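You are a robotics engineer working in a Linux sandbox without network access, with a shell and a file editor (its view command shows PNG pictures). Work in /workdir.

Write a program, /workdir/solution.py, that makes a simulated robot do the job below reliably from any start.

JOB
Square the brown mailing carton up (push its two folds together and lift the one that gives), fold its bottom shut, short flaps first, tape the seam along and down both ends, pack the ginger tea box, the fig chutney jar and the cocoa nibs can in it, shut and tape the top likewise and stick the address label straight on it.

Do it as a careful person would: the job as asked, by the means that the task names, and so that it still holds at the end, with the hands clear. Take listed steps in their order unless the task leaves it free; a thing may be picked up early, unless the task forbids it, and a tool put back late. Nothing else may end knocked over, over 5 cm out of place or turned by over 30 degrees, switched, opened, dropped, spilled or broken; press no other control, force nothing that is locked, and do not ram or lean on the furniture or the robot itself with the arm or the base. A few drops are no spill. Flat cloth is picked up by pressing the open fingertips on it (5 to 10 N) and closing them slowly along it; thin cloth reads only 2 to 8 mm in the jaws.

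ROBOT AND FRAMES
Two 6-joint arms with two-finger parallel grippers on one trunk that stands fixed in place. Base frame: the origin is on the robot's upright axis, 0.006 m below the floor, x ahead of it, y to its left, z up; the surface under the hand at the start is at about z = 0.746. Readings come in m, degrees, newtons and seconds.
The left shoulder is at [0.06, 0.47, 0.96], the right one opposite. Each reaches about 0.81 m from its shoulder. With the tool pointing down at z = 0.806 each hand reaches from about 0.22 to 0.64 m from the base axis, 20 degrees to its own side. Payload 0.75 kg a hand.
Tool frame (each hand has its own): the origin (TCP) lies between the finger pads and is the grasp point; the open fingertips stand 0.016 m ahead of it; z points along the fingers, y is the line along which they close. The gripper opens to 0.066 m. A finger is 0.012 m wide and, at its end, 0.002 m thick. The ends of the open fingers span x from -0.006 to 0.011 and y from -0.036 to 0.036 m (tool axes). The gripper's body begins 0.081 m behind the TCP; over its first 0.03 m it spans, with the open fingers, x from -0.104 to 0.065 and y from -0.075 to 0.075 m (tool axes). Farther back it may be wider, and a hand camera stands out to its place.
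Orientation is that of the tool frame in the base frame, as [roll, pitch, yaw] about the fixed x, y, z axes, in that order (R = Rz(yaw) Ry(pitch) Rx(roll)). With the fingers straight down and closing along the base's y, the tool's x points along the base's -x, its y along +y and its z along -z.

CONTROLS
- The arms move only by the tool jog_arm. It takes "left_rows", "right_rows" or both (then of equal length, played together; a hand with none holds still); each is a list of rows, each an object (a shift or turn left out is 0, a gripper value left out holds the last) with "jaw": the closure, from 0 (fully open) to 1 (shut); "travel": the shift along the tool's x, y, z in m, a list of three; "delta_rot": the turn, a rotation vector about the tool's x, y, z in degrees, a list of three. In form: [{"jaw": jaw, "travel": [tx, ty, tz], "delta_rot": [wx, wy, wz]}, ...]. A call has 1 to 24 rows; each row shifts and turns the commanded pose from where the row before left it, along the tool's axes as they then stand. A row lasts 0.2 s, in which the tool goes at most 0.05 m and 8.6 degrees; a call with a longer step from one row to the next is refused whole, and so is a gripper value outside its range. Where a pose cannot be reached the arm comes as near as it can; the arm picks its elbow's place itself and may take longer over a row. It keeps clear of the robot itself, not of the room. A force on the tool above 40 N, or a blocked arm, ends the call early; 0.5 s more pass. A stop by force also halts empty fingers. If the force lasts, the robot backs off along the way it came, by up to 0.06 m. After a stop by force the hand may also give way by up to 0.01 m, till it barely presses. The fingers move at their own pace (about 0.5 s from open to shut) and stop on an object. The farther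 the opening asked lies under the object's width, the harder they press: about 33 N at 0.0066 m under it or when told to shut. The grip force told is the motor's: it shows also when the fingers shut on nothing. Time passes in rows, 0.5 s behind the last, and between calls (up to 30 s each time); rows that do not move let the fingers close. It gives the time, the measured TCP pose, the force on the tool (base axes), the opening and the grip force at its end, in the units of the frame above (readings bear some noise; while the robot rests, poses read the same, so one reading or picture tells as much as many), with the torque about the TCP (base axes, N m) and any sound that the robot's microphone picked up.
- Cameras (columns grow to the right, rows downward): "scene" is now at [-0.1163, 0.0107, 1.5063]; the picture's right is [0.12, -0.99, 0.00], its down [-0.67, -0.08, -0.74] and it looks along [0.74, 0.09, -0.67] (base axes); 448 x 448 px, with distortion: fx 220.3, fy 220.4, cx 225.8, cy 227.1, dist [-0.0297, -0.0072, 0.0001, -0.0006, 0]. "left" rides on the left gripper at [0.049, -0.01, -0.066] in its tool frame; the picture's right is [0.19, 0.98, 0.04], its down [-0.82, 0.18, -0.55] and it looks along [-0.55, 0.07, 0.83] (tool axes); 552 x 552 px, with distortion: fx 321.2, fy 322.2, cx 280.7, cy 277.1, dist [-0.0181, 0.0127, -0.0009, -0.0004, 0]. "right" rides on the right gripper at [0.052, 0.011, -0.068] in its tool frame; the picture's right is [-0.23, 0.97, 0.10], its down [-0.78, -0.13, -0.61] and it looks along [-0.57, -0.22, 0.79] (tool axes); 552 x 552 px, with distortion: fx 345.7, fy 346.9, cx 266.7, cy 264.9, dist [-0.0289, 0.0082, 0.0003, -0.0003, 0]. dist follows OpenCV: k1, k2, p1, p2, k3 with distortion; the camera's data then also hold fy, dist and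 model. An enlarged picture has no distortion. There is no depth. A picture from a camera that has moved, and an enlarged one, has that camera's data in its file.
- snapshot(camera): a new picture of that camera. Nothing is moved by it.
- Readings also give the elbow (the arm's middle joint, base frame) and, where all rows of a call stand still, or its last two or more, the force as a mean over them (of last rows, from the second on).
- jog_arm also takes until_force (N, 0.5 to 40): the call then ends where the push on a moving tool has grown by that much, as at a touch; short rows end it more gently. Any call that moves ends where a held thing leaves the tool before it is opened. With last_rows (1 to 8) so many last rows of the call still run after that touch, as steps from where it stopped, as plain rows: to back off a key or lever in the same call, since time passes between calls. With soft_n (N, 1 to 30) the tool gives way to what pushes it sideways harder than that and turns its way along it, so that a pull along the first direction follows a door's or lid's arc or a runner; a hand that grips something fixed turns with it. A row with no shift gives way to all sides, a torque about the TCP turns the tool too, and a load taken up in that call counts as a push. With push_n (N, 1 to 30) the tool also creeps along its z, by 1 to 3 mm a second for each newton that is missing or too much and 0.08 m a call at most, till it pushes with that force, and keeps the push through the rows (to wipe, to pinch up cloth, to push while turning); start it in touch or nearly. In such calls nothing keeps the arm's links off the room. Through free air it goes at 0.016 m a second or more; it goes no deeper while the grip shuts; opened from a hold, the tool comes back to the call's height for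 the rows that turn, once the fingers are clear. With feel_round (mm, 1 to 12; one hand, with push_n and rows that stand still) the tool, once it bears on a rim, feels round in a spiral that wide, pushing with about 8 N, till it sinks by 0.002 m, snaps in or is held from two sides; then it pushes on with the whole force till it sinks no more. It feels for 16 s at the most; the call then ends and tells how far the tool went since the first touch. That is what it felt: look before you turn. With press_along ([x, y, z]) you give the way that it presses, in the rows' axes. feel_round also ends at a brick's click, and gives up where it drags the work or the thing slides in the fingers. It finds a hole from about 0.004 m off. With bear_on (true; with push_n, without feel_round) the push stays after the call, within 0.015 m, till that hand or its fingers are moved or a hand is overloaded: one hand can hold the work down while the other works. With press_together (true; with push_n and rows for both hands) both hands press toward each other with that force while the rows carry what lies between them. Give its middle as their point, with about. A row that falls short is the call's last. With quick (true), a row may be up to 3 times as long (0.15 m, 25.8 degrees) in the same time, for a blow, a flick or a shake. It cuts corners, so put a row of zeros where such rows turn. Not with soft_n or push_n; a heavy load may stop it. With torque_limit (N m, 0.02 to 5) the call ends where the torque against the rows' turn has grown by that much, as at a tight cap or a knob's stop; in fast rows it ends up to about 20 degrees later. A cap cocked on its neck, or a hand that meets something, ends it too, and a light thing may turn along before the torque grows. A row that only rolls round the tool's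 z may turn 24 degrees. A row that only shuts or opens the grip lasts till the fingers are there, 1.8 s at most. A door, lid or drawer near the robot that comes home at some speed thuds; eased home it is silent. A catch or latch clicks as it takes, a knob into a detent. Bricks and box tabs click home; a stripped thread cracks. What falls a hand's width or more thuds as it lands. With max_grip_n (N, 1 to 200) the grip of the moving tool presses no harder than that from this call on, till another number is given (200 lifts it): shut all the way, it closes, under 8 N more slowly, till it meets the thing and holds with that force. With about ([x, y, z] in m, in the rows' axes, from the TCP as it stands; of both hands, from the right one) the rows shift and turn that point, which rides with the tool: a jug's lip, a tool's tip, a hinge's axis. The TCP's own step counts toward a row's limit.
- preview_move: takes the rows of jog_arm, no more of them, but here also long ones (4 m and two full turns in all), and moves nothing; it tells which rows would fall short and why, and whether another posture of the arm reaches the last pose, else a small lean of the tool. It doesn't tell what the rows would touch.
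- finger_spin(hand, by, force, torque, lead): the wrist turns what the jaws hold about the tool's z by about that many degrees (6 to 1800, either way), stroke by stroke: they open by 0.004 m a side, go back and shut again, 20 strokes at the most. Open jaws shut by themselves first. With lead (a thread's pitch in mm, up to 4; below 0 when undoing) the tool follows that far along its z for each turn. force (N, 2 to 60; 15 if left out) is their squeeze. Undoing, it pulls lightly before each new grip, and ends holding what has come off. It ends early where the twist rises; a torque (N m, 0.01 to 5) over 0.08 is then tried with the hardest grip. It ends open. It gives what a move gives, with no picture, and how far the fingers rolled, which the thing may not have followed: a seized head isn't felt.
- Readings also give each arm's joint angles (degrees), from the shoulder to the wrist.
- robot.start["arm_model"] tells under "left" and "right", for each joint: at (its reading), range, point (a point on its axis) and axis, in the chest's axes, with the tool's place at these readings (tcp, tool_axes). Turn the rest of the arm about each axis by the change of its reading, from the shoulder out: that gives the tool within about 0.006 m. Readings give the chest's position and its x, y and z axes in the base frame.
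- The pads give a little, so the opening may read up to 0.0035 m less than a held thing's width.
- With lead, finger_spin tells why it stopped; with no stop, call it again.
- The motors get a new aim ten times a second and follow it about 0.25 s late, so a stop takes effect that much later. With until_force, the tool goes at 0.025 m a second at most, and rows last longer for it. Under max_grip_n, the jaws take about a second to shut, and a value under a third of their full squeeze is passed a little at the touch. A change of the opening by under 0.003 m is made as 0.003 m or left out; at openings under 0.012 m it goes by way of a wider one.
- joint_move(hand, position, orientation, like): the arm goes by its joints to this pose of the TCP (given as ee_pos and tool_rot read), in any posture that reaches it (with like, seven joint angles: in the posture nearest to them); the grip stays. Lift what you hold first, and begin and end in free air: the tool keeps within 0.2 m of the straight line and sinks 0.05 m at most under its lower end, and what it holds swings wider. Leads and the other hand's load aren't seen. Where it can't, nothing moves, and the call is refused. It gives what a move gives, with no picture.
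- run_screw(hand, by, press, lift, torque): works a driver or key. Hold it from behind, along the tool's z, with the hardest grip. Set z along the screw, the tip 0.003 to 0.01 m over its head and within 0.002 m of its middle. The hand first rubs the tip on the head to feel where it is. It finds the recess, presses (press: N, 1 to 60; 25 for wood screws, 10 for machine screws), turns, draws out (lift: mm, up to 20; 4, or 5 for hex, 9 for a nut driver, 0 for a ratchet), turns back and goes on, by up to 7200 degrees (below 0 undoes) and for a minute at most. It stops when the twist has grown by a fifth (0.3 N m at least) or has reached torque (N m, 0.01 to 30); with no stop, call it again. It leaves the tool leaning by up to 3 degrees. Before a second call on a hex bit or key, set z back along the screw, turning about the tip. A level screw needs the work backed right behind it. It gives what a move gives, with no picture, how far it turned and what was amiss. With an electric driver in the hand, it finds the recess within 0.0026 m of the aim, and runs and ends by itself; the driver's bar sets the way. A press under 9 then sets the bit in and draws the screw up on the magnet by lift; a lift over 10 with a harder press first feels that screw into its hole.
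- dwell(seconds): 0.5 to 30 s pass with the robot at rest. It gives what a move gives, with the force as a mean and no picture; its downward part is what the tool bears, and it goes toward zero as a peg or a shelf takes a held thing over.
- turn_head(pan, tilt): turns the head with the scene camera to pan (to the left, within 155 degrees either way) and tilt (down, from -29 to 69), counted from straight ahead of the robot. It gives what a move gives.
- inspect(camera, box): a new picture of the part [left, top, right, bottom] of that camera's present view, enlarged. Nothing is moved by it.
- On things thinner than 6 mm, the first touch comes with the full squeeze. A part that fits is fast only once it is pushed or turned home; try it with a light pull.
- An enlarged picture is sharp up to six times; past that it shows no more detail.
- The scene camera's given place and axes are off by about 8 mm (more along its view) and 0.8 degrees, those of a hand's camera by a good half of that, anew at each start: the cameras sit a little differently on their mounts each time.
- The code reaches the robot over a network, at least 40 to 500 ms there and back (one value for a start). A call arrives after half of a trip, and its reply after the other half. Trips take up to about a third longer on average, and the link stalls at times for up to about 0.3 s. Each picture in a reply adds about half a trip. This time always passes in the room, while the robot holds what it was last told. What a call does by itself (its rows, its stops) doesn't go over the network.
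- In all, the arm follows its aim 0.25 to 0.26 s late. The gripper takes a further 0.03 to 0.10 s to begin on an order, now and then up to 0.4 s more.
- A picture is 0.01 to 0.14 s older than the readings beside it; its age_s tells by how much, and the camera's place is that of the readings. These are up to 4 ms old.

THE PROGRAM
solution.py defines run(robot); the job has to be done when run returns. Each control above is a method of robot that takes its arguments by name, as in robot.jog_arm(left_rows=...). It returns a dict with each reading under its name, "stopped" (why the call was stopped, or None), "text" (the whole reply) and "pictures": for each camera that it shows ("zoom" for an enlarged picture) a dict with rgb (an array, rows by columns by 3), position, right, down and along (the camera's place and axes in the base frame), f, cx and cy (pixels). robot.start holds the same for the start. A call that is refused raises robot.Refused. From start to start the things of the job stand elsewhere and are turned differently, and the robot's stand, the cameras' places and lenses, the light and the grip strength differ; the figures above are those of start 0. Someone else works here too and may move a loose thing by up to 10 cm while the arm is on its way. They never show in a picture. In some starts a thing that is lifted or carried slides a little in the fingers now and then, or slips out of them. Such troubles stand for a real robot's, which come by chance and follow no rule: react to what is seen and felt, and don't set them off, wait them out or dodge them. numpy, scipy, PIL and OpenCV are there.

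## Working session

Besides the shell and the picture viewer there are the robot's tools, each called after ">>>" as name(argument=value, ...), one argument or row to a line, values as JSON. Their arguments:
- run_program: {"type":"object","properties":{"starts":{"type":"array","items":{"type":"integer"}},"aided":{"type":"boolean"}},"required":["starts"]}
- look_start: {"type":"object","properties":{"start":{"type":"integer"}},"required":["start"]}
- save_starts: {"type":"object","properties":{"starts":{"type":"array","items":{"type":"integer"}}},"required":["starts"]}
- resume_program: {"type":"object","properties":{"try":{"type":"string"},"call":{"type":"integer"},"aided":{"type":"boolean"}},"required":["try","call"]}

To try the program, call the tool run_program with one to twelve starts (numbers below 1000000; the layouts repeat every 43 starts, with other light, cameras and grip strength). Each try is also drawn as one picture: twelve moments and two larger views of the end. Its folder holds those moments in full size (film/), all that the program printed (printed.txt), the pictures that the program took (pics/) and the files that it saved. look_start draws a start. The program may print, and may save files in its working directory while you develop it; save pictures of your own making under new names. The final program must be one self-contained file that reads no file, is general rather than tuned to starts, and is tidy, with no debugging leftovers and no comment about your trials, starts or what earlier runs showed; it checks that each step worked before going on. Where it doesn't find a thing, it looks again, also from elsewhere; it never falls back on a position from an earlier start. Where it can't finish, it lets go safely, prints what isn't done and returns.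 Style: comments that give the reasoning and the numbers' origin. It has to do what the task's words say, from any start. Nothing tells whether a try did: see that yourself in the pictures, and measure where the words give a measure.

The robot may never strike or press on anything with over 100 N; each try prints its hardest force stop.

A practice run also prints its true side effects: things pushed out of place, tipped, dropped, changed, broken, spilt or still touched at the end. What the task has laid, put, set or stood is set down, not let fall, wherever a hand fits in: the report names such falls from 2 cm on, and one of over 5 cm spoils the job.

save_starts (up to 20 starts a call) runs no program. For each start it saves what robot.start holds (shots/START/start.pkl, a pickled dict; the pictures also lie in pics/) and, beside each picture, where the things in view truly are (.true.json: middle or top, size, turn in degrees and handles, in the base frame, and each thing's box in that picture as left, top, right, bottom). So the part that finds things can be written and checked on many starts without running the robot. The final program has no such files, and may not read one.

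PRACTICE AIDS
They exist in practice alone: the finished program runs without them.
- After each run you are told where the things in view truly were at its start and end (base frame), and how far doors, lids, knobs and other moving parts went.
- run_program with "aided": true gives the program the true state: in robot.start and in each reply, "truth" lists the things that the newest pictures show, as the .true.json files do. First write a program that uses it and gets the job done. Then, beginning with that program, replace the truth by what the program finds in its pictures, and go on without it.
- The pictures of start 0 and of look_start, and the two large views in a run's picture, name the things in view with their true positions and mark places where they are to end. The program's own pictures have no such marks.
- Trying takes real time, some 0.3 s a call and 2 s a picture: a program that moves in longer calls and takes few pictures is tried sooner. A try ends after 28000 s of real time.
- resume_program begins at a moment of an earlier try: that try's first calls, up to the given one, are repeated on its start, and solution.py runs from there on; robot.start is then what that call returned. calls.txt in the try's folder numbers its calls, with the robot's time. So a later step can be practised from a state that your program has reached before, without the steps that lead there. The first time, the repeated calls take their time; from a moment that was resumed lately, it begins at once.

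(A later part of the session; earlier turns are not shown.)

```bash
cd /workdir; cat /tmp/x.py; cat src/9_job.py
```

```text
STEPS = 'survey make_room square_up stand_up fold take_gun gauge_gun tape lay_gun lay_down set_upright pack pack pack fold take_gun gauge_gun tape lay_gun take_label stick_label'.split()
FITS = []
def fp(p): return '(%.3f %.3f %.0f)' % (*p.p[:2], p.yaw)
def carton_truth(robot):
    T = robot.T; c = T['carton']; o = 'true tilt %s yaw %s ' % (c['tilt'], T['inside']['yaw'])
    if 'back wall' in T: o += 'mid %s front %s ' % (np.round((vec(*c['centre']) + T['back wall']['centre']) / 2, 3), c['centre'])
    return o + ' '.join('%s=%.0f' % (''.join(w[0] for w in k.split()), t['now']) for k, t in sorted(T.items()) if 'now' in t and t['n'] >= robot.n - 1)
def instrument(robot):
    look, fit, enter = Scene.look, Outline.fit, Job.enter
    def f(s, views):
        r = fit(s, views)
        if s.half[0] < .2 and robot.n > 60 and not _G.get('DRY'):
            for i, v in enumerate(views): cv2.imwrite('fit%03d_%d.jpg' % (robot.n, i), drawn(s, v)[..., ::-1]); v.__dict__.pop('edges', 0); v.__dict__.pop('tints', 0)
            FITS.append((robot.n, s.model, s.frame, {k: (m - h, m + h) for k, m, h in zip(s.names, s.middle, s.half)}, views, dict(robot.T)))
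        return r
    def l(s, thing, frame, *a, **k):
        r = look(s, thing, frame, *a, **k)
        o = '  %d look %s%s q%.2f %s moved %s %s' % (robot.n, thing.name, '(hand)' * bool(k.get('arm')), r.quality, fp(r.pose), np.round(1000 * (r.pose.p - frame.p)[:2]), ' '.join('%s=%.3g' % (n, getattr(r, n)) for n in thing.sizes))
        try:
            if thing.name == 'carton': o += '\n        ' + carton_truth(robot)
            else: p, y, z = truth_of(robot.T, thing.name); o += ' err %s %.0f %s' % (np.round(1000 * (r.pose.p - p)[:2]), wrapped(r.pose.yaw - y, 180) * bool(thing.turned), z or '')
        except KeyError: pass
        print(o); return r
    def e(s, arm, ways, width=None, touched=(), enough=AMPLE):
        c = arm.choose(ways, BODY + s.scene.blocks(*touched), enough=enough, width=width); print('  %d enter %s %.3f #%d %s' % (robot.n, arm.side, c.margin, ways.index(c.way), np.round(c.path[0]))); return enter(s, arm, ways, width, touched, enough)
    Scene.look, Outline.fit, Job.enter = l, f, e
    gauge = Job.gauge_gun
    def g(s):
        gauge(s); d = SAGGED @ s.grasp.inverse(); print('  %d gauge: roller moved %s lean %.0f | true %s' % (robot.n, mm(d @ ROLLER - ROLLER), atan2(s.grasp.R[0, 2], -s.grasp.R[2, 2]), gun_truth(s)))
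    Job.gauge_gun = g
    if _G.get('DRY'): dry_patch(robot)
def dry_patch(robot):
    jaws, hover = Rig.jaws, Job.hover; S = {}
    Scene.find = lambda s, thing, arm=None: None; Outline.fit = lambda s, v: SimpleNamespace(pose=s.frame, quality=1, **{k: v for k, v in s.values(0 * s.half).items() if k not in ('x', 'y', 'yaw')})
    def h(s, arm, thing, g): S[arm] = getattr(thing.seen, 'width', .022); return hover(s, arm, thing, g)
    def j(s, arm, w, *a): return jaws(s, arm, S.pop(arm, w), *a)
    Job.hover, Rig.jaws = h, j
def run(robot):
    import traceback, zlib
    robot = Spy(robot); first = 0
    if 'STATE' in _G: job, robot.n, robot.T, first = loads(zlib.decompress(base64.b64decode(STATE)), robot)
    else: job = Job(robot)
    if _G.get('DRY'):
        if not first:
            job.scene = loads(open('/tmp/scene%s.pkl' % robot._r.st, 'rb').read(), robot); job.rig = job.scene.rig; job.left, job.right = job.rig.arms; first = 1
        for a in job.rig.arms: robot._r.q[a.side] = a.motors; robot._r.cmd[a.side] = a.as_told(a.motors); robot._r.w[a.side] = a.width
    instrument(robot); Job.survey = lambda s: s.scene.survey(); Job.nop = lambda s: None
    try:
        for k, name in list(enumerate(STEPS))[first:LAST + 1]:
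            print('== %d %s n=%d t=%.0f' % (k, name, robot.n, robot.t)); getattr(job, name)()
            open('ck%02d_%d.pkl' % (k + 1, robot.n), 'wb').write(dumps((job, robot.n, robot.T, k + 1)))
        if 'extra' in _G: extra(job, robot)
    except Trouble as e: print('TROUBLE', e, [(f.name, f.lineno) for f in traceback.extract_tb(e.__traceback__)][1:])
    except Exception: print(traceback.format_exc())
    open('fits.pkl', 'wb').write(dumps(FITS)); pickle.dump(LOG, open('log.pkl', 'wb'))
LAST = 99
LAST = 19
_h = Job.hover
Job.hover = lambda s, arm, thing, grasps: _h(s, arm, thing, grasps[2:])
def extra(job, robot):
    go = Rig.go; F = job.scene.carton.pose
    def say(): 
        shot(job, 'lab', vec(*robot.T['address label']['centre']) * 0 + (F @ LABEL_PLACE.p if job.left.pose.p[1] < 0 else job.left.pose @ (.05 * Z)), .1); t = robot.T['address label']
        print(robot.n, 'label', mm(F.inverse() @ vec(*t['centre'])), 'yaw %.0f' % wrapped(t['yaw'] + 90 - robot.T['inside']['yaw'], 180), 'tilt', t['tilt'], mm(vec(*t['foot_top_z']) - F.p[2]), 'in hand', mm(job.left.pose.inverse() @ vec(*t['centre'])), 'tips', mm(F.inverse() @ (job.left.pose @ TIP)), mm(F.inverse() @ (job.right.pose @ TIP)))
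    def g(s, arm, *poses, **how):
        for p in poses if arm is job.left else [None]: go(s, arm, *([p] if p else poses), **how); say()
    Rig.go = g; say()
    job.stick_label()
# ----------------------------------------------------------------------------------- the job

class Job:
    """The steps, each with its check."""

    def __init__(self, robot):
        self.rig = Rig(robot)
        self.scene = Scene(self.rig)
        self.left, self.right = self.rig.arms
        self.work = self.gun_home = self.grasp = self.lean = None

    def enter(self, arm, ways, width=None, touched=(), enough=AMPLE):
        """Chooses one of the ways, which may touch the things `touched`, and goes to its start."""
        choice = arm.choose(ways, BODY + self.scene.blocks(*touched), enough=enough, width=width)
        if choice.margin < -.004:
            raise Trouble(f'the {arm.side} hand has no room or no reach for its way')
        self.scene.travel(arm, choice.path[0], width)
        return choice.way

    def enter_carton(self, arm, ways, width=None, enough=AMPLE):
        return self.enter(arm, self.scene.carton.pose @ ways, width, [self.scene.carton], enough)

    def hover(self, arm, thing, grasps):
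        """Goes over a thing and has another look, as someone may have moved it meanwhile.
        Gives the grasp that it has chosen."""
        for _ in range(4):
            planned = thing.pose
            way = self.enter(arm, descents(planned, grasps), WIDE, [thing], .01)
            self.scene.find(thing, arm)
            if apart(planned, thing.pose) < .02:
                return planned.inverse() @ way[-1]
        raise Trouble(f'the {thing.name} does not stay in one place')

    def pick(self, arm, good, grasps):
        grasp = self.hover(arm, good, grasps)
        hand = good.pose @ grasp
        self.rig.go(arm, above(hand, .04), hand, step=.012)
        self.rig.jaws(arm, 0, 12)
        if abs(arm.width - good.seen.width) > .009:
            raise Trouble(f'the jaws did not close on the {good.name}')
        half = good.blocks()[0][1]
        balls = np.array([(x, 0, z, half[1]) for x in (half[1] - half[0], half[0] - half[1]) for z in (.02, .04)])
        arm.hold(carried(balls, grasp), 1)
        self.rig.go(arm, above(hand, .1), step=.015)
        return grasp

    def release(self, arm, gap):
        self.rig.jaws(arm, arm.width + gap)
        arm.hold()

    def bring(self, good, places):
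        """Sets an article down at the first of `places` that a hand can take it to."""
        blocks, plans = BODY + self.scene.blocks(good), []
        for arm in self.rig.arms:
            for tilt in (0, 18, 32):
                grasps = goods_grasps(good, [tilt])
                pick = arm.choose(descents(good.pose, grasps), blocks, width=WIDE)
                if pick.margin > 0:
                    ways = [descents(place, grasps[:1])[0] for place in places]
                    put = arm.choose(ways, blocks, enough=.008, width=WIDE)
                    plans.append((min(pick.margin, put.margin, .008) - 1e-5 * ways.index(put.way), arm, grasps))
        if not plans:
            raise Trouble(f'no hand can take the {good.name}')
        _, arm, grasps = max(plans, key=lambda plan: plan[0])
        self.scene.park(self.rig.other(arm))
        grasp = self.pick(arm, good, grasps)
        put = arm.choose([descents(place, [grasp])[0] for place in places], blocks, enough=.008)
        self.scene.travel(arm, put.path[0], but=[good])
        hand = put.way[1]
        self.rig.go(arm, above(hand, .02), hand.shifted(ZERO, -2 * Z), step=.012)
        self.release(arm, .02)
        good.seen.pose = hand @ grasp.inverse()
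        self.rig.go(arm, above(hand, .04), put.way[0])
        self.scene.find(good, arm)

    def clear(self, balls):
        """Moves the goods that are among the balls."""
        carton = [block(self.work.pose, (-END, -SIDE, 0), (END, SIDE, UPRIGHT + FLAP))]
        for good in sorted(self.scene.goods, key=lambda good: -good.pose.p[1]):
            if in_way(good, balls):
                self.bring(good, places_for(self.scene, good, balls, carton))

    def drag(self, goal, arms):
        here, ways = self.scene.carton.pose, {}
        for arm, options in zip(self.rig.arms, dragging()):
            if arm in arms:
                ways[arm] = here.inverse() @ self.enter_carton(arm, options, 0)[1]
        self.rig.trace({arm: [here @ above(pose, .015), here @ pose] for arm, pose in ways.items()}, .012)
        pull = 3 * unit(goal.p - here.p) - 6 * Z
        self.rig.trace({arm: [(spot @ pose).shifted(ZERO, pull) for spot in here.toward(goal, (.1, .4, .7, 1))]
                        + [goal @ pose, goal @ above(pose, .09)] for arm, pose in ways.items()}, .012)

    def make_room(self):
        scene = self.scene
        self.work = working_spot(scene)
        for _ in range(4):
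            spot = opening_spot(scene)
            self.clear(np.vstack([spot.balls, self.work.balls]))
            if spot.pose is scene.carton.pose:
                return
            self.drag(spot.pose, self.rig.arms)
            scene.carton.seen.pose = spot.pose
            scene.find(scene.carton)

    def lying(self, pose, near):
        return Thing('carton', lying_carton, lying_room, pose, 20, skew=(70, 105), near=(near, near))

    def standing(self, pose, rim, **folds):
        folds = folds or dict.fromkeys(('left', 'right', 'near', 'far'), (-15, 15))
        return Thing('carton', standing_carton, standing_room, pose, 20, rim=(rim, rim), skew=(82, 98), **folds)

    def square_up(self):
        rig, scene = self.rig, self.scene
        ways = [self.enter_carton(arm, [way], WIDE) for arm, way in zip(rig.arms, opening())]
        frame = scene.carton.pose
        rig.both(frame @ [raising(FLAT, gap=.008)], step=.01)
        frame = frame @ Pose(X * .004)
        rig.both(frame @ [raising(FLAT, 3), raising(FLAT, 12)], step=.003)
        rig.both(frame @ [raising(angle, 12) for angle in (3, 4, 5, 6, 8, *np.linspace(10, 102.5, 38))])
        rig.go(self.left, *ways[0][-2:])
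        rig.go(self.right, *[frame @ raising(angle, 12)[1] for angle in np.linspace(105, 134, 12)])
        rig.call('dwell', seconds=4)
        back = [frame @ raising(angle)[1].shifted(X * WIDTH * (cos(125) - cos(134))) for angle in range(125, 80, -5)]
        rig.go(self.right, *back, back[-1].shifted(frame.R @ (.05, 0, .06)))
        scene.carton = self.lying(frame @ Pose(X * .015), -TUBE)
        scene.find(scene.carton)

    def roll(self, roll, result):
        """Takes the carton between the hands, rolls it over and sets it down as the Thing `result`."""
        rig, scene = self.rig, self.scene
        before, after, angle = roll
        seen = scene.carton.seen
        lean = X * cos(seen.skew) * (before.p[2] if scene.carton.model is lying_carton else before.p[1])
        ways = rolling(seen.pose @ before.shifted(lean), result.pose @ after, angle)
        pairs = [*zip(*[self.enter(*choice, [scene.carton]) for choice in zip(rig.arms, ways, (WIDE, 0))])]
        rig.both(pairs[1:2])
        rig.both(pairs[2:3], step=.005)
        rig.both(pairs[3:-3], step=.015)
        rig.both(pairs[-3:-1], step=.007)
        rig.both(pairs[-1:])
        scene.carton = result
        scene.find(result)

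    def stand_up(self):
        self.roll(STAND_UP, self.standing(self.work.pose, BOTTOM_UP))

    def lay_down(self):
        self.roll(LAY_DOWN, self.lying(self.work.pose @ ON_ITS_SIDE, -WALL / 2))

    def set_upright(self):
        self.roll(SET_UPRIGHT, self.standing(self.work.pose, UPRIGHT))

    def fold(self):
        rig, scene, left, right = self.rig, self.scene, self.left, self.right
        seen = scene.carton.seen
        frame, rim = seen.pose, seen.rim
        shorts = [sweeping(short_flap, rim, -1, seen.left), sweeping(short_flap, rim, 1, seen.right)]
        near, far = sweeping(long_flap, rim, -1, seen.near), sweeping(long_flap, rim, 1, seen.far)
        self.enter_carton(left, [shorts[0] + near], WIDE)
        self.enter_carton(right, [shorts[1] + far], WIDE)
        rig.both(zip(*frame @ shorts))
        rig.go(right, *frame @ [wedging(rim, -.001, (-2, 0, -1.5)), wedging(rim, .016, -2.5 * Z)], step=.004)
        off = short_flap(rim, -1, 60, .02)
        rig.go(left, *frame @ [short_flap(rim, -1, 80), off], step=.01)
        rig.go(left, *frame @ [off.shifted((-.04, 0, .06)), *near, long_flap(rim, -1, 90, force=12)], width=0)
        rig.jaws(right, .04)
        rig.go(right, frame @ wedging(rim, -.095))
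        rig.go(right, *frame @ far, width=0)
        back = [[long_flap(rim, side, angle) for side in (-1, 1)] for angle in range(90, 29, -10)]
        rig.both(frame @ [*back, [above(back[-1][0], .05).shifted(-.08 * X), above(back[-1][1], .1).shifted(.1 * X)]])
        scene.carton = self.standing(frame, rim, near=(10, 90), far=(10, 90))
        scene.find(scene.carton)

    def gun_way(self, pose):
        """Up from the gun's place, turning about its nose while it sags."""
        nose = Pose((ROLLER[0], 0, -GUN_HALF))
        grasp = gun_grasp(self.lean)
        way = [pose @ Pose(nose @ Pose(R=turn('y', angle)) @ nose.inverse() @ grasp.p, grasp.R)
               for angle in np.linspace(0, SAG - self.lean, 4)]
        return way + [above(way[-1], .06)]

    def take_gun(self):
        gun, right = self.scene.gun, self.right
        grasp = self.hover(right, gun, [gun_grasp(lean) for lean in (30, 15, 0)])
        self.gun_home = self.gun_home or gun.pose
        self.lean = atan2(grasp.R[0, 2], -grasp.R[2, 2])
        way = self.gun_way(gun.pose)
        self.rig.go(right, above(way[0], .04), way[0], step=.012)
        # Under the full grip it would stop somewhere short of sagging all the way.
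        self.rig.jaws(right, 0, 16)
        if not .017 < right.width < .027:
            raise Trouble('the jaws did not close on the tape gun')
        self.hold_gun(SAGGED)
        self.rig.go(right, *way[1:], step=.012)
        self.rig.jaws(right, 0)

    def hold_gun(self, grasp):
        self.grasp = grasp
        self.right.hold(carried(GUN_BALLS, grasp), 3.4, grasp.inverse() @ ROLL, grasp.inverse() @ ROLLER)

    def gauge_gun(self):
        """Measures how the gun sits in the jaws, holding it so that the camera looks across them."""
        scene, right = self.scene, self.right
        self.enter(right, [[standing((x, y, scene.table + z), yaw) @ Pose(R=turn('y', slope) @ turn('x', 90)) @ self.grasp]
                           for slope, yaw, z, y, x in lattice((112, 100), (-70, -85), (.3, .36), (-.42, -.34), (.4, .45))],
                   touched=[scene.gun])
        outline = Outline(held_gun, right.pose @ self.grasp.inverse() @ IN_JAWS, x=.03, y=.012, yaw=20, flex=6)
        seen = outline.fit([scene.zoom(outline.extent)])
        if seen.quality > .4:
            self.hold_gun(IN_JAWS @ seen.pose.inverse() @ right.pose)

    def roll_tape(self, run, deeper, inward, sound='rip', anew=False):
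        """Takes the gun through a run, `deeper` than planned. Tape sticks only where the roller
        bears on it, and is heard every 20 mm or so. If it is not, presses farther `inward`: at the
        run's end, which lays the slack tape too, or all `anew`. Gives how much deeper it had to go."""
        for _ in range(8):
            self.rig.sounds = ''
            self.rig.go(self.right, *self.scene.carton.pose @ Pose(deeper) @ run, step=.005)
            if sound in self.rig.sounds or 'snap' in self.rig.sounds:
                return deeper
            deeper, run = deeper + .0025 * inward, run if anew else run[-1:]
        raise Trouble('the tape does not stick')

    def tape(self):
        rig, scene, left, right = self.rig, self.scene, self.left, self.right
        frame, rim = scene.carton.pose, scene.carton.seen.rim
        runs = taping(rim, self.grasp)
        rig.go(left, self.enter_carton(left, straddling(rim), WIDE)[1], step=.008)
        self.enter(right, [frame @ sum(runs.values(), [])], touched=[scene.carton, scene.gun])
        deeper = self.roll_tape(runs['right end'], ZERO, -X, anew=True)
        rig.go(right, *frame @ Pose(deeper) @ runs['right edge'], step=.005)
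        deeper = self.roll_tape(runs['first third'], ZERO, -Z)
        # The tape holds the flaps by now, so the left hand can get out of its path.
        rig.go(left, above(left.aim, .04).shifted(frame.R @ (-.04, 0, 0)))
        rig.go(left, self.enter_carton(left, cornering(rim), 0, .006)[1], step=.008)
        for third in ('second third', 'last third'):
            deeper = self.roll_tape(runs[third], deeper, -Z)
        rig.go(right, *frame @ Pose(deeper) @ runs['left edge'], step=.005)
        deeper = self.roll_tape(runs['left end'], deeper, X)
        if 'snap' not in rig.sounds:
            self.roll_tape(runs['cut'], deeper, X, 'snap')
        rig.go(right, *frame @ runs['away'], step=.012)
        rig.go(left, above(left.aim, .05))
        scene.carton = Thing('carton', shut_carton, shut_room, frame, 20, rim=(rim, rim), skew=(82, 98))

    def lay_gun(self):
        gun, right = self.scene.gun, self.right
        way = self.enter(right, [self.gun_way(self.gun_home)[::-1]], touched=[gun])
        self.rig.go(right, *way[1:-1], way[-1].shifted(ZERO, -4 * Z), step=.008)
        self.release(right, WIDE)
        gun.seen.pose = self.gun_home
        self.rig.go(right, above(way[-1], .1))
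        self.scene.find(gun, right)
        self.scene.find(self.scene.carton)

    def pack(self):
        rig, scene, right = self.rig, self.scene, self.right
        good = scene.goods[0]
        grasps = packing_grasps(good)
        if right.choose(descents(good.pose, grasps), BODY + scene.blocks(good), width=WIDE).margin < .002:
            self.bring(good, places_for(scene, good, NOTHING, scene.carton.blocks()))
        scene.park(self.left)
        grasp = self.pick(right, good, grasps)
        grasp = Pose(R=turn('z', -atan2(grasp.R[1, 2], grasp.R[0, 2]))) @ grasp
        way = self.enter(right, [scene.carton.pose @ packing(good.name, grasp)], touched=[good, scene.carton])
        rig.go(right, *way[1:-1], way[-1].shifted(ZERO, -2 * Z), step=.01)
        self.release(right, .008)
        rig.go(right, *way[-2::-1], step=.012)
        scene.goods.remove(good)
        scene.find(scene.carton)

    def take_label(self):
        rig, scene, left = self.rig, self.scene, self.left

        def margin(spin):
            return min(left.choose(thing.pose @ ways, BODY + scene.blocks(thing), width=0).margin for thing, ways in (
                (scene.feeder, peeling(LABEL_EDGE, spin)), (scene.carton, [labelling(spin)])))

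        self.spin = max((-90, 90), key=margin)
        scene.park(left)
        scene.find(scene.feeder)
        way = self.enter(left, scene.feeder.pose @ peeling(LABEL_EDGE, self.spin), LABEL_JAWS, [scene.feeder], .008)
        rig.go(left, *way[1:3], step=.006)
        rig.jaws(left, 0)
        rig.go(left, *way[3:], step=.005)
        left.hold(LABEL_BALLS)

    def stick_label(self):
        rig, scene, left, right = self.rig, self.scene, self.left, self.right
        frame = scene.carton.pose
        way = frame @ labelling(self.spin)
        scene.travel(left, left.choose([way], BODY, load=NOTHING).path[0])
        self.enter_carton(right, [[smoothing(.11, .09), smoothing(-.05)]], .045)
        rig.go(left, *way[1:4], step=.004)
        rig.go(right, *frame @ [smoothing(.03, .03), smoothing(.03), smoothing(0)], step=.006)
        rig.go(left, above(way[3], .005), width=.014)
        left.hold()
        rig.go(left, *way[4:], step=.006)
        for end in (-.05, .05):
            rig.go(right, *frame @ [smoothing(0), smoothing(end), smoothing(end, .015), smoothing(0, .015)], step=.006)
        rig.go(right, frame @ smoothing(.11, .09))
```

View /workdir/runs/073_start16/film.png

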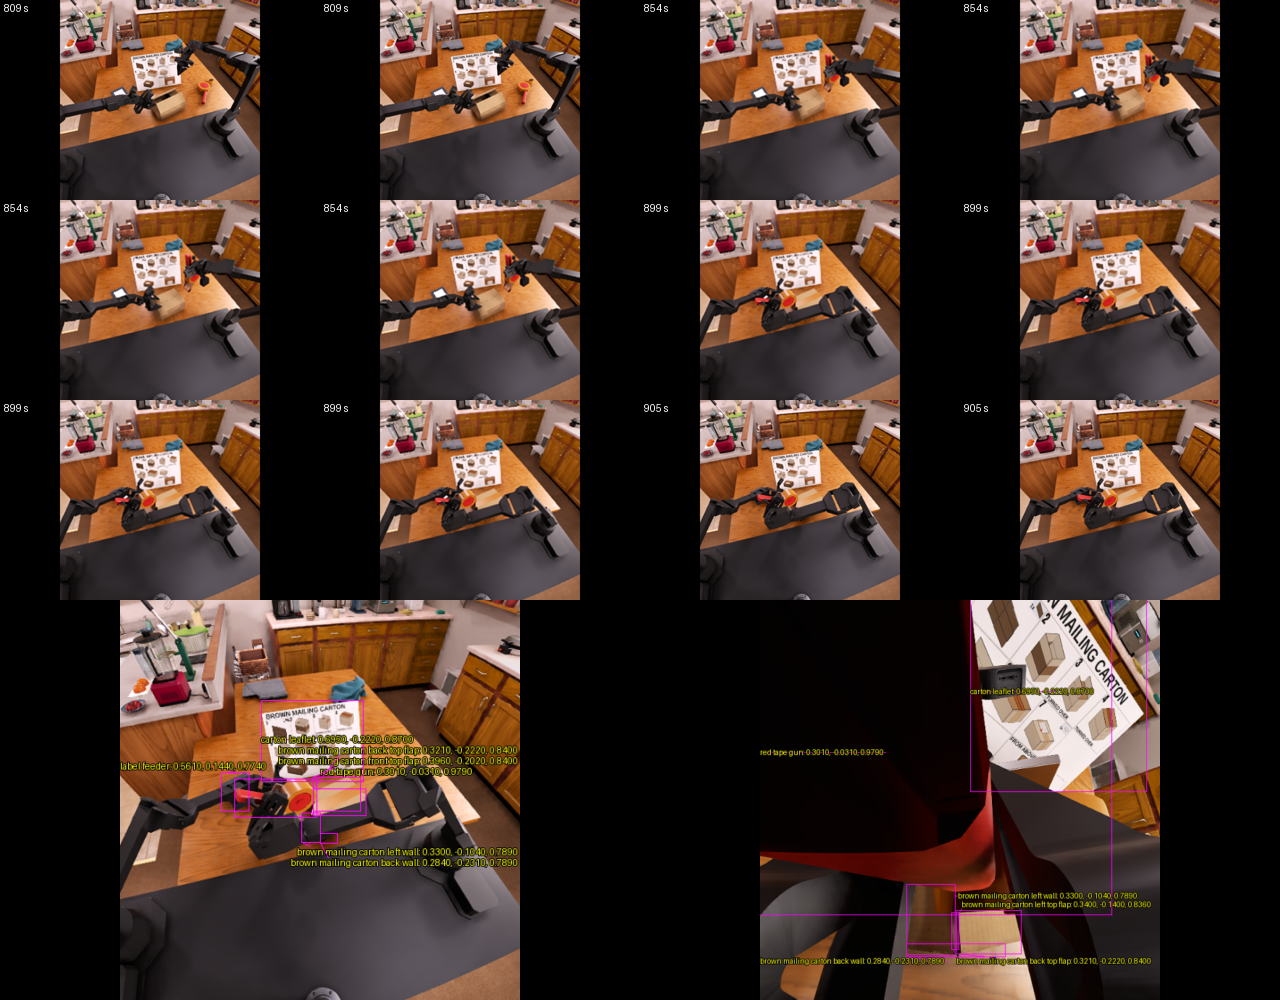

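```bash
cd /workdir; cat src/7_ways.py
```

```text
# ------------------------------------------------------------ the hands' poses for each step
# In the carton's frame unless said otherwise. A pair of poses or ways is [left, right].

OUTSIDE = END + CARD


def touching(point, R, part=TIP, push=ZERO):
    """The hand's pose with `part` of it at `point`."""
    return Pose(point - R @ part, R, np.asarray(push, float))


def above(pose, height):
    return pose.shifted(Z * height)


def raising(angle, force=0, gap=0):
    """Both hands at the carton's two folds, with its short walls raised to `angle`.

    The left fold has the long wall under it: there steep fingers are a stop, borne down on the
    table so that they cannot ride over it, and later lean back from the wall that comes up. The
    right fold, with the short wall under it, is the one that gives; it is pushed along that wall.
    """
    along, force = vec(cos(angle), 0, sin(angle)), force * ramp(angle, (10, 30, 102, 120), (1, .4, .35, 0))
    tilt = ramp(angle, (45, 85), (25, 53))
    # Past 125 degrees the right hand only sinks, and the carton slides under it.
    fold = vec(END + WIDTH * max(0, cos(125) - cos(angle)), 0, CARD) + (WIDTH + gap) * along
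    return [touching((-END - gap, 0, .012 * sin(tilt)), tool(0, tilt), TOE, force * max(.3, cos(angle)) * (X - Z) - 2 * Z),
            touching(fold, tool(180, ramp(angle, (15, 50, 70), (46, 30, 20))), TOE,
                     -force * along - Z * (2 + force / 3) * (angle <= FLAT))]


def opening():
    """The main poses of each hand in squaring up; the left one's last two take it away."""
    left, right = zip(raising(FLAT, gap=.01), *map(raising, (10, 45, 70, 102.5)))
    return [[above(left[0], .08), *left, left[-1].shifted((-.03, 0, .02)), left[-1].shifted((-.06, 0, .12))],
            [above(right[0], .08), *right, raising(134)[1]]]


def rolling(start, end, angle):
    """Each hand's ways to carry the carton between them, as in a lathe, and roll it by `angle`
    about the x axis of the frames `start` and `end`. The shut right fingertips are only a pivot;
    the open left ones turn it. Fingertips slide on the walls when over 15 degrees off square."""
    def way(side, R, turning):
        def hand(axis, share, gap=0, load=0):
            return axis @ touching(side * (OUTSIDE + gap) * X, turn('x', turning * (share - .5)) @ R, TOE,
                                   (0 if gap else -side * CLASP, 0, load))

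        return [hand(above(start, .09), 0, .03), hand(start, 0, .02), hand(start, 0),
                *[hand(axis, share, load=1.5) for axis, share in zip(high[0].toward(high[1], shares), shares)],
                hand(end, 1), hand(end, 1, .02), hand(above(end, .09), 1, .03)]

    # The flaps' corners swing 0.147 m out from the carton's middle.
    high = [Pose((*axis.p[:2], max(start.p[2], end.p[2]) + .055), axis.R) for axis in (start, end)]
    shares = np.linspace(0, 1, 7)
    return [[way(-1, turn('x', middle) @ tool(0, 80), angle) for middle in (0, -25, 25, -45, 45)],
            [way(1, turn('x', middle) @ tool(180, 78), 0) for middle in (0, -30, 30)]]


# The push between the hands, and where the axis of each roll passes through the carton before and
# after it: from lying onto its top flaps, from there onto its side again, and on onto its bottom.
CLASP = 8
HIGH_AXIS, FAR_AXIS = Pose((0, 0, SIDE + .028)), Pose((0, .026, TUBE))
STAND_UP, LAY_DOWN = (HIGH_AXIS, FAR_AXIS, -90), (FAR_AXIS, HIGH_AXIS, 90)
SET_UPRIGHT = Pose((0, .018, SIDE + .002)), Pose((0, 0, WALL / 2 + .021)), 90
ON_ITS_SIDE = Pose((0, -.025, 0))

# While folding, the left hand leans in from the left with its jaws one above the other, and the
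# right one comes from above with its jaws along x; the bulky sides point away from the robot.
FOLDER, WEDGE = tool(0, 48, -90), tool(90, 0)


def on_flap(crease, inward, angle, radii, off):
    """A point `off` outside a flap that is folded by `angle`, and the flap's outward normal."""
    normal = Z * sin(angle) - inward * cos(angle)
    return crease + (Z * cos(angle) + inward * sin(angle)) * ramp(angle, (0, 45, 90), radii) + normal * off, normal


def short_flap(rim, side, angle, gap=0):
    """One fingertip of the open left (-1) or right (1) hand on the short flap of its side."""
    y, radii, R = (.02, (.05, .046, .04), FOLDER) if side < 0 else (.038, (.06, .062, .066), WEDGE)
    point, normal = on_flap((side * END, y, rim), -side * X, angle, radii, CARD + gap)
    return touching(point, R, TIP - Y * WIDE / 2, -normal * (0 if gap else 1.8))


def wedging(rim, depth, push=ZERO):
    """The open right hand with one fingertip at the edge of each folded short flap."""
    return touching((0, .038, rim - depth), WEDGE, push=push)


def long_flap(rim, side, angle, gap=0, force=3):
    """Shut fingertips on a long flap: the left ones on the near flap (-1), the right on the far."""
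    R = FOLDER if side < 0 else turn('y', 25) @ WEDGE
    point, normal = on_flap((-.05 if side < 0 else 0, side * SIDE, rim + CARD), -side * Y, angle,
                            (.057, .055, .048), CARD + gap + ramp(angle, (0, 25), (.006, 0)))
    corner = min(normal @ R @ vec(x, y, 0) for x in (-.006, .006) for y in (-.002, .002))
    return touching(point - normal * corner, R, push=-normal * (0 if gap else force))


def sweeping(flap, rim, side, start=0, count=19):
    """From above, down behind a flap that stands at the angle `start`, and over with it."""
    behind = flap(rim, side, start, .014)
    return [above(behind, .04), behind, *[flap(rim, side, angle) for angle in np.linspace(start, 90, count)]]


def holding(point, start, force, angles):
    """Ways for the left hand to come down on a point of the carton's top."""
    return [[touching(point + start, tool(*hand), HEEL), touching(point, tool(*hand), HEEL, -Z * force)]
            for hand in angles]


def straddling(rim):
    """An open fingertip on each long flap, leaning away from the tape gun."""
    return holding(vec(-.06, 0, rim + 2 * CARD), Z * .09, 12, ((0, 60), (-15, 60), (0, 48), (-25, 55), (15, 60)))


def cornering(rim):
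    """Shut fingertips on the far edge, beside the tape gun's path. The nearer they are to the
    middle, the less the carton swivels about them."""
    return [way for x in (-.03, -.05, -.07, -.09) for way in
            holding(vec(x, .06, rim + 2 * CARD), (-.015, 0, .04), 15, ((-34, 70, -50), (-28, 70, -48)))]


def gun_grasp(lean):
    """The hand on the gun's handle, in the gun's frame, leaning back from the roll of tape."""
    return Pose(HANDLE, tool(0, lean))


# The lifted gun sags in the fingers till its handle meets the hand, at this lean.
SAG = 36
SAGGED = gun_grasp(SAG).shifted((-.006, 0, -.004))
GUN_BALLS = np.array([(x, HANDLE[1], -.004, .022) for x in (-.14, -.11, -.08)] + [
    (*ROLL + .025 * heading(angle), .034) for angle in range(0, 360, 60)] + [(.11, -.03, 0, .03), (*ROLLER, .028)])


def carried(balls, grasp):
    return np.column_stack([grasp.inverse() @ balls[:, :3], balls[:, 3]])


def taping(rim, grasp):
    """The gun's runs, by name. Each entry gives the roller's x and height over the top, the
    handle's slope (90 is upright, less leans ahead) and the push along x and z."""
    wall, top = OUTSIDE + ROLLER_RADIUS - .003, ROLLER_RADIUS - .002
    # The roller may trail by 20 mm, as arm and fingers give. So it goes well past each edge before
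    # it turns, or it would be jammed against the face that it is leaving.
    runs = {'near': [(wall + .04, .03, 74, 0, 0)],
            'right end': [(wall + .025, -.06, 80, 0, 0), (wall, -.06, 80, -3, 0), (wall, -.044, 80, -3, 0)],
            'right edge': [(wall, -.002, 80, -3, 2), (wall, top + .006, 80, -2, 1), (END - .005, top, 80, -1, -3)],
            'first third': [(.03, top, 76, -1, -3)],
            'second third': [(-.05, top, 66, -1, -3)],
            'last third': [(-.1, top, 58, -1, -3)],
            'left edge': [(-OUTSIDE, top, 56, -1, -3), (-wall - .017, top + .002, 53, 0, 0),
                          (-wall - .017, -.003, 50, 0, 0), (-wall, -.006, 45, 2.7, 0), (-wall, -.022, 43, 2.7, 0)],
            'left end': [(-wall + .002, -.05, 42, 2.7, 0)],
            # The blade meets the card at a slope of about 60.
            'cut': [(-wall + .002, -.052, 64, 3, 0)],
            'away': [(-wall - .04, -.052, 60, 0, 0), (-wall - .04, .05, 70, 0, 0), (.1, .05, 76, 0, 0)]}
    return {name: [touching((x, 0, rim + 2 * CARD + z), turn('y', slope) @ turn('x', 90) @ grasp.R,
                            grasp.inverse() @ ROLLER, (along, 0, up)) for x, z, slope, along, up in run]
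            for name, run in runs.items()}


# How far the fingertips reach over the label's edge, and how wide they open for that.
LABEL_GRIP, LABEL_JAWS = .014, .03
LABEL_BALLS = np.array([(0, 0, .055, .04), (0, 0, .09, .04)])
# As on the leaflet: lengthwise on the top, towards one long side.
LABEL_PLACE = Pose((0, -.02, UPRIGHT + 2 * CARD))


def peeling(edge, spin):
    """In the feeder's frame: ways to the label's free edge, and away with it."""
    return [[touching((0, edge + y, FEEDER_TOP + z), tool(90, tilt, spin)) for y, z in (
        (-.025, .05), (-.012, .004), (LABEL_GRIP, 0), (-.01, .015), (-.03, .04), (-.04, .1))] for tilt in (70, 60, 50)]


def labelling(spin):
    """The label droops so that its free end hangs 0.055 m under the fingertips and 0.083 m ahead.
    That end is put down first; then the hand sinks in an arc about it."""
    return LABEL_PLACE @ [touching((LABEL_LENGTH / 2 - back, 0, z), tool(0, tilt, spin)) for back, z, tilt in (
        (.083, .11, 70), (.083, .055, 70), (.094, .03, 67), (.099, .007, 64), (.135, .025, 64), (.17, .08, 64))]


def smoothing(x, height=0):
    """Both right fingertips on the label, side by side across it."""
    return LABEL_PLACE @ touching((x, 0, height), tool(180, 15), TOE, ZERO if height else -5 * Z)


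# Where each article stands in the carton (x, y, yaw), the hand's tilt and how far off the middle
# it grips. The hand is as wide as the carton, so it enters slantwise; this keeps it about 7 mm
# from the flaps and the goods. The lowest article is where the right flap dips in.
PACKING = {'ginger tea box': (.026, .021, 86, 25, .012), 'cocoa nibs can': (-.04, .022, 125, 18, 0),
           'fig chutney jar': (-.029, -.041, -104, 22, 0)}


def goods_grasps(thing, tilts, along=0):
    """In the article's frame: the jaws across its width, 12 mm under its top."""
    return [Pose(Z * (thing.seen.height - .012) + heading(yaw) * along, tool(yaw, tilt))
            for tilt in tilts for yaw in range(0, 360, 180 if thing.turned else 30)]


def packing_grasps(thing):
    *_, tilt, along = PACKING[thing.name]
    return goods_grasps(thing, [tilt], along)


def descents(place, grasps):
    return [place @ [grasp @ Pose(-.11 * Z), grasp] for grasp in grasps]


def packing(name, grasp):
    """Past the flaps' edges in the middle of the opening, and then aside and down to its place."""
    x, y, yaw, *_ = PACKING[name]
    return [standing((x * share, y * share, z), yaw) @ grasp
            for share, z in ((.3, .205), (.3, .16), (1, .115), (1, 2 * CARD))]
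```

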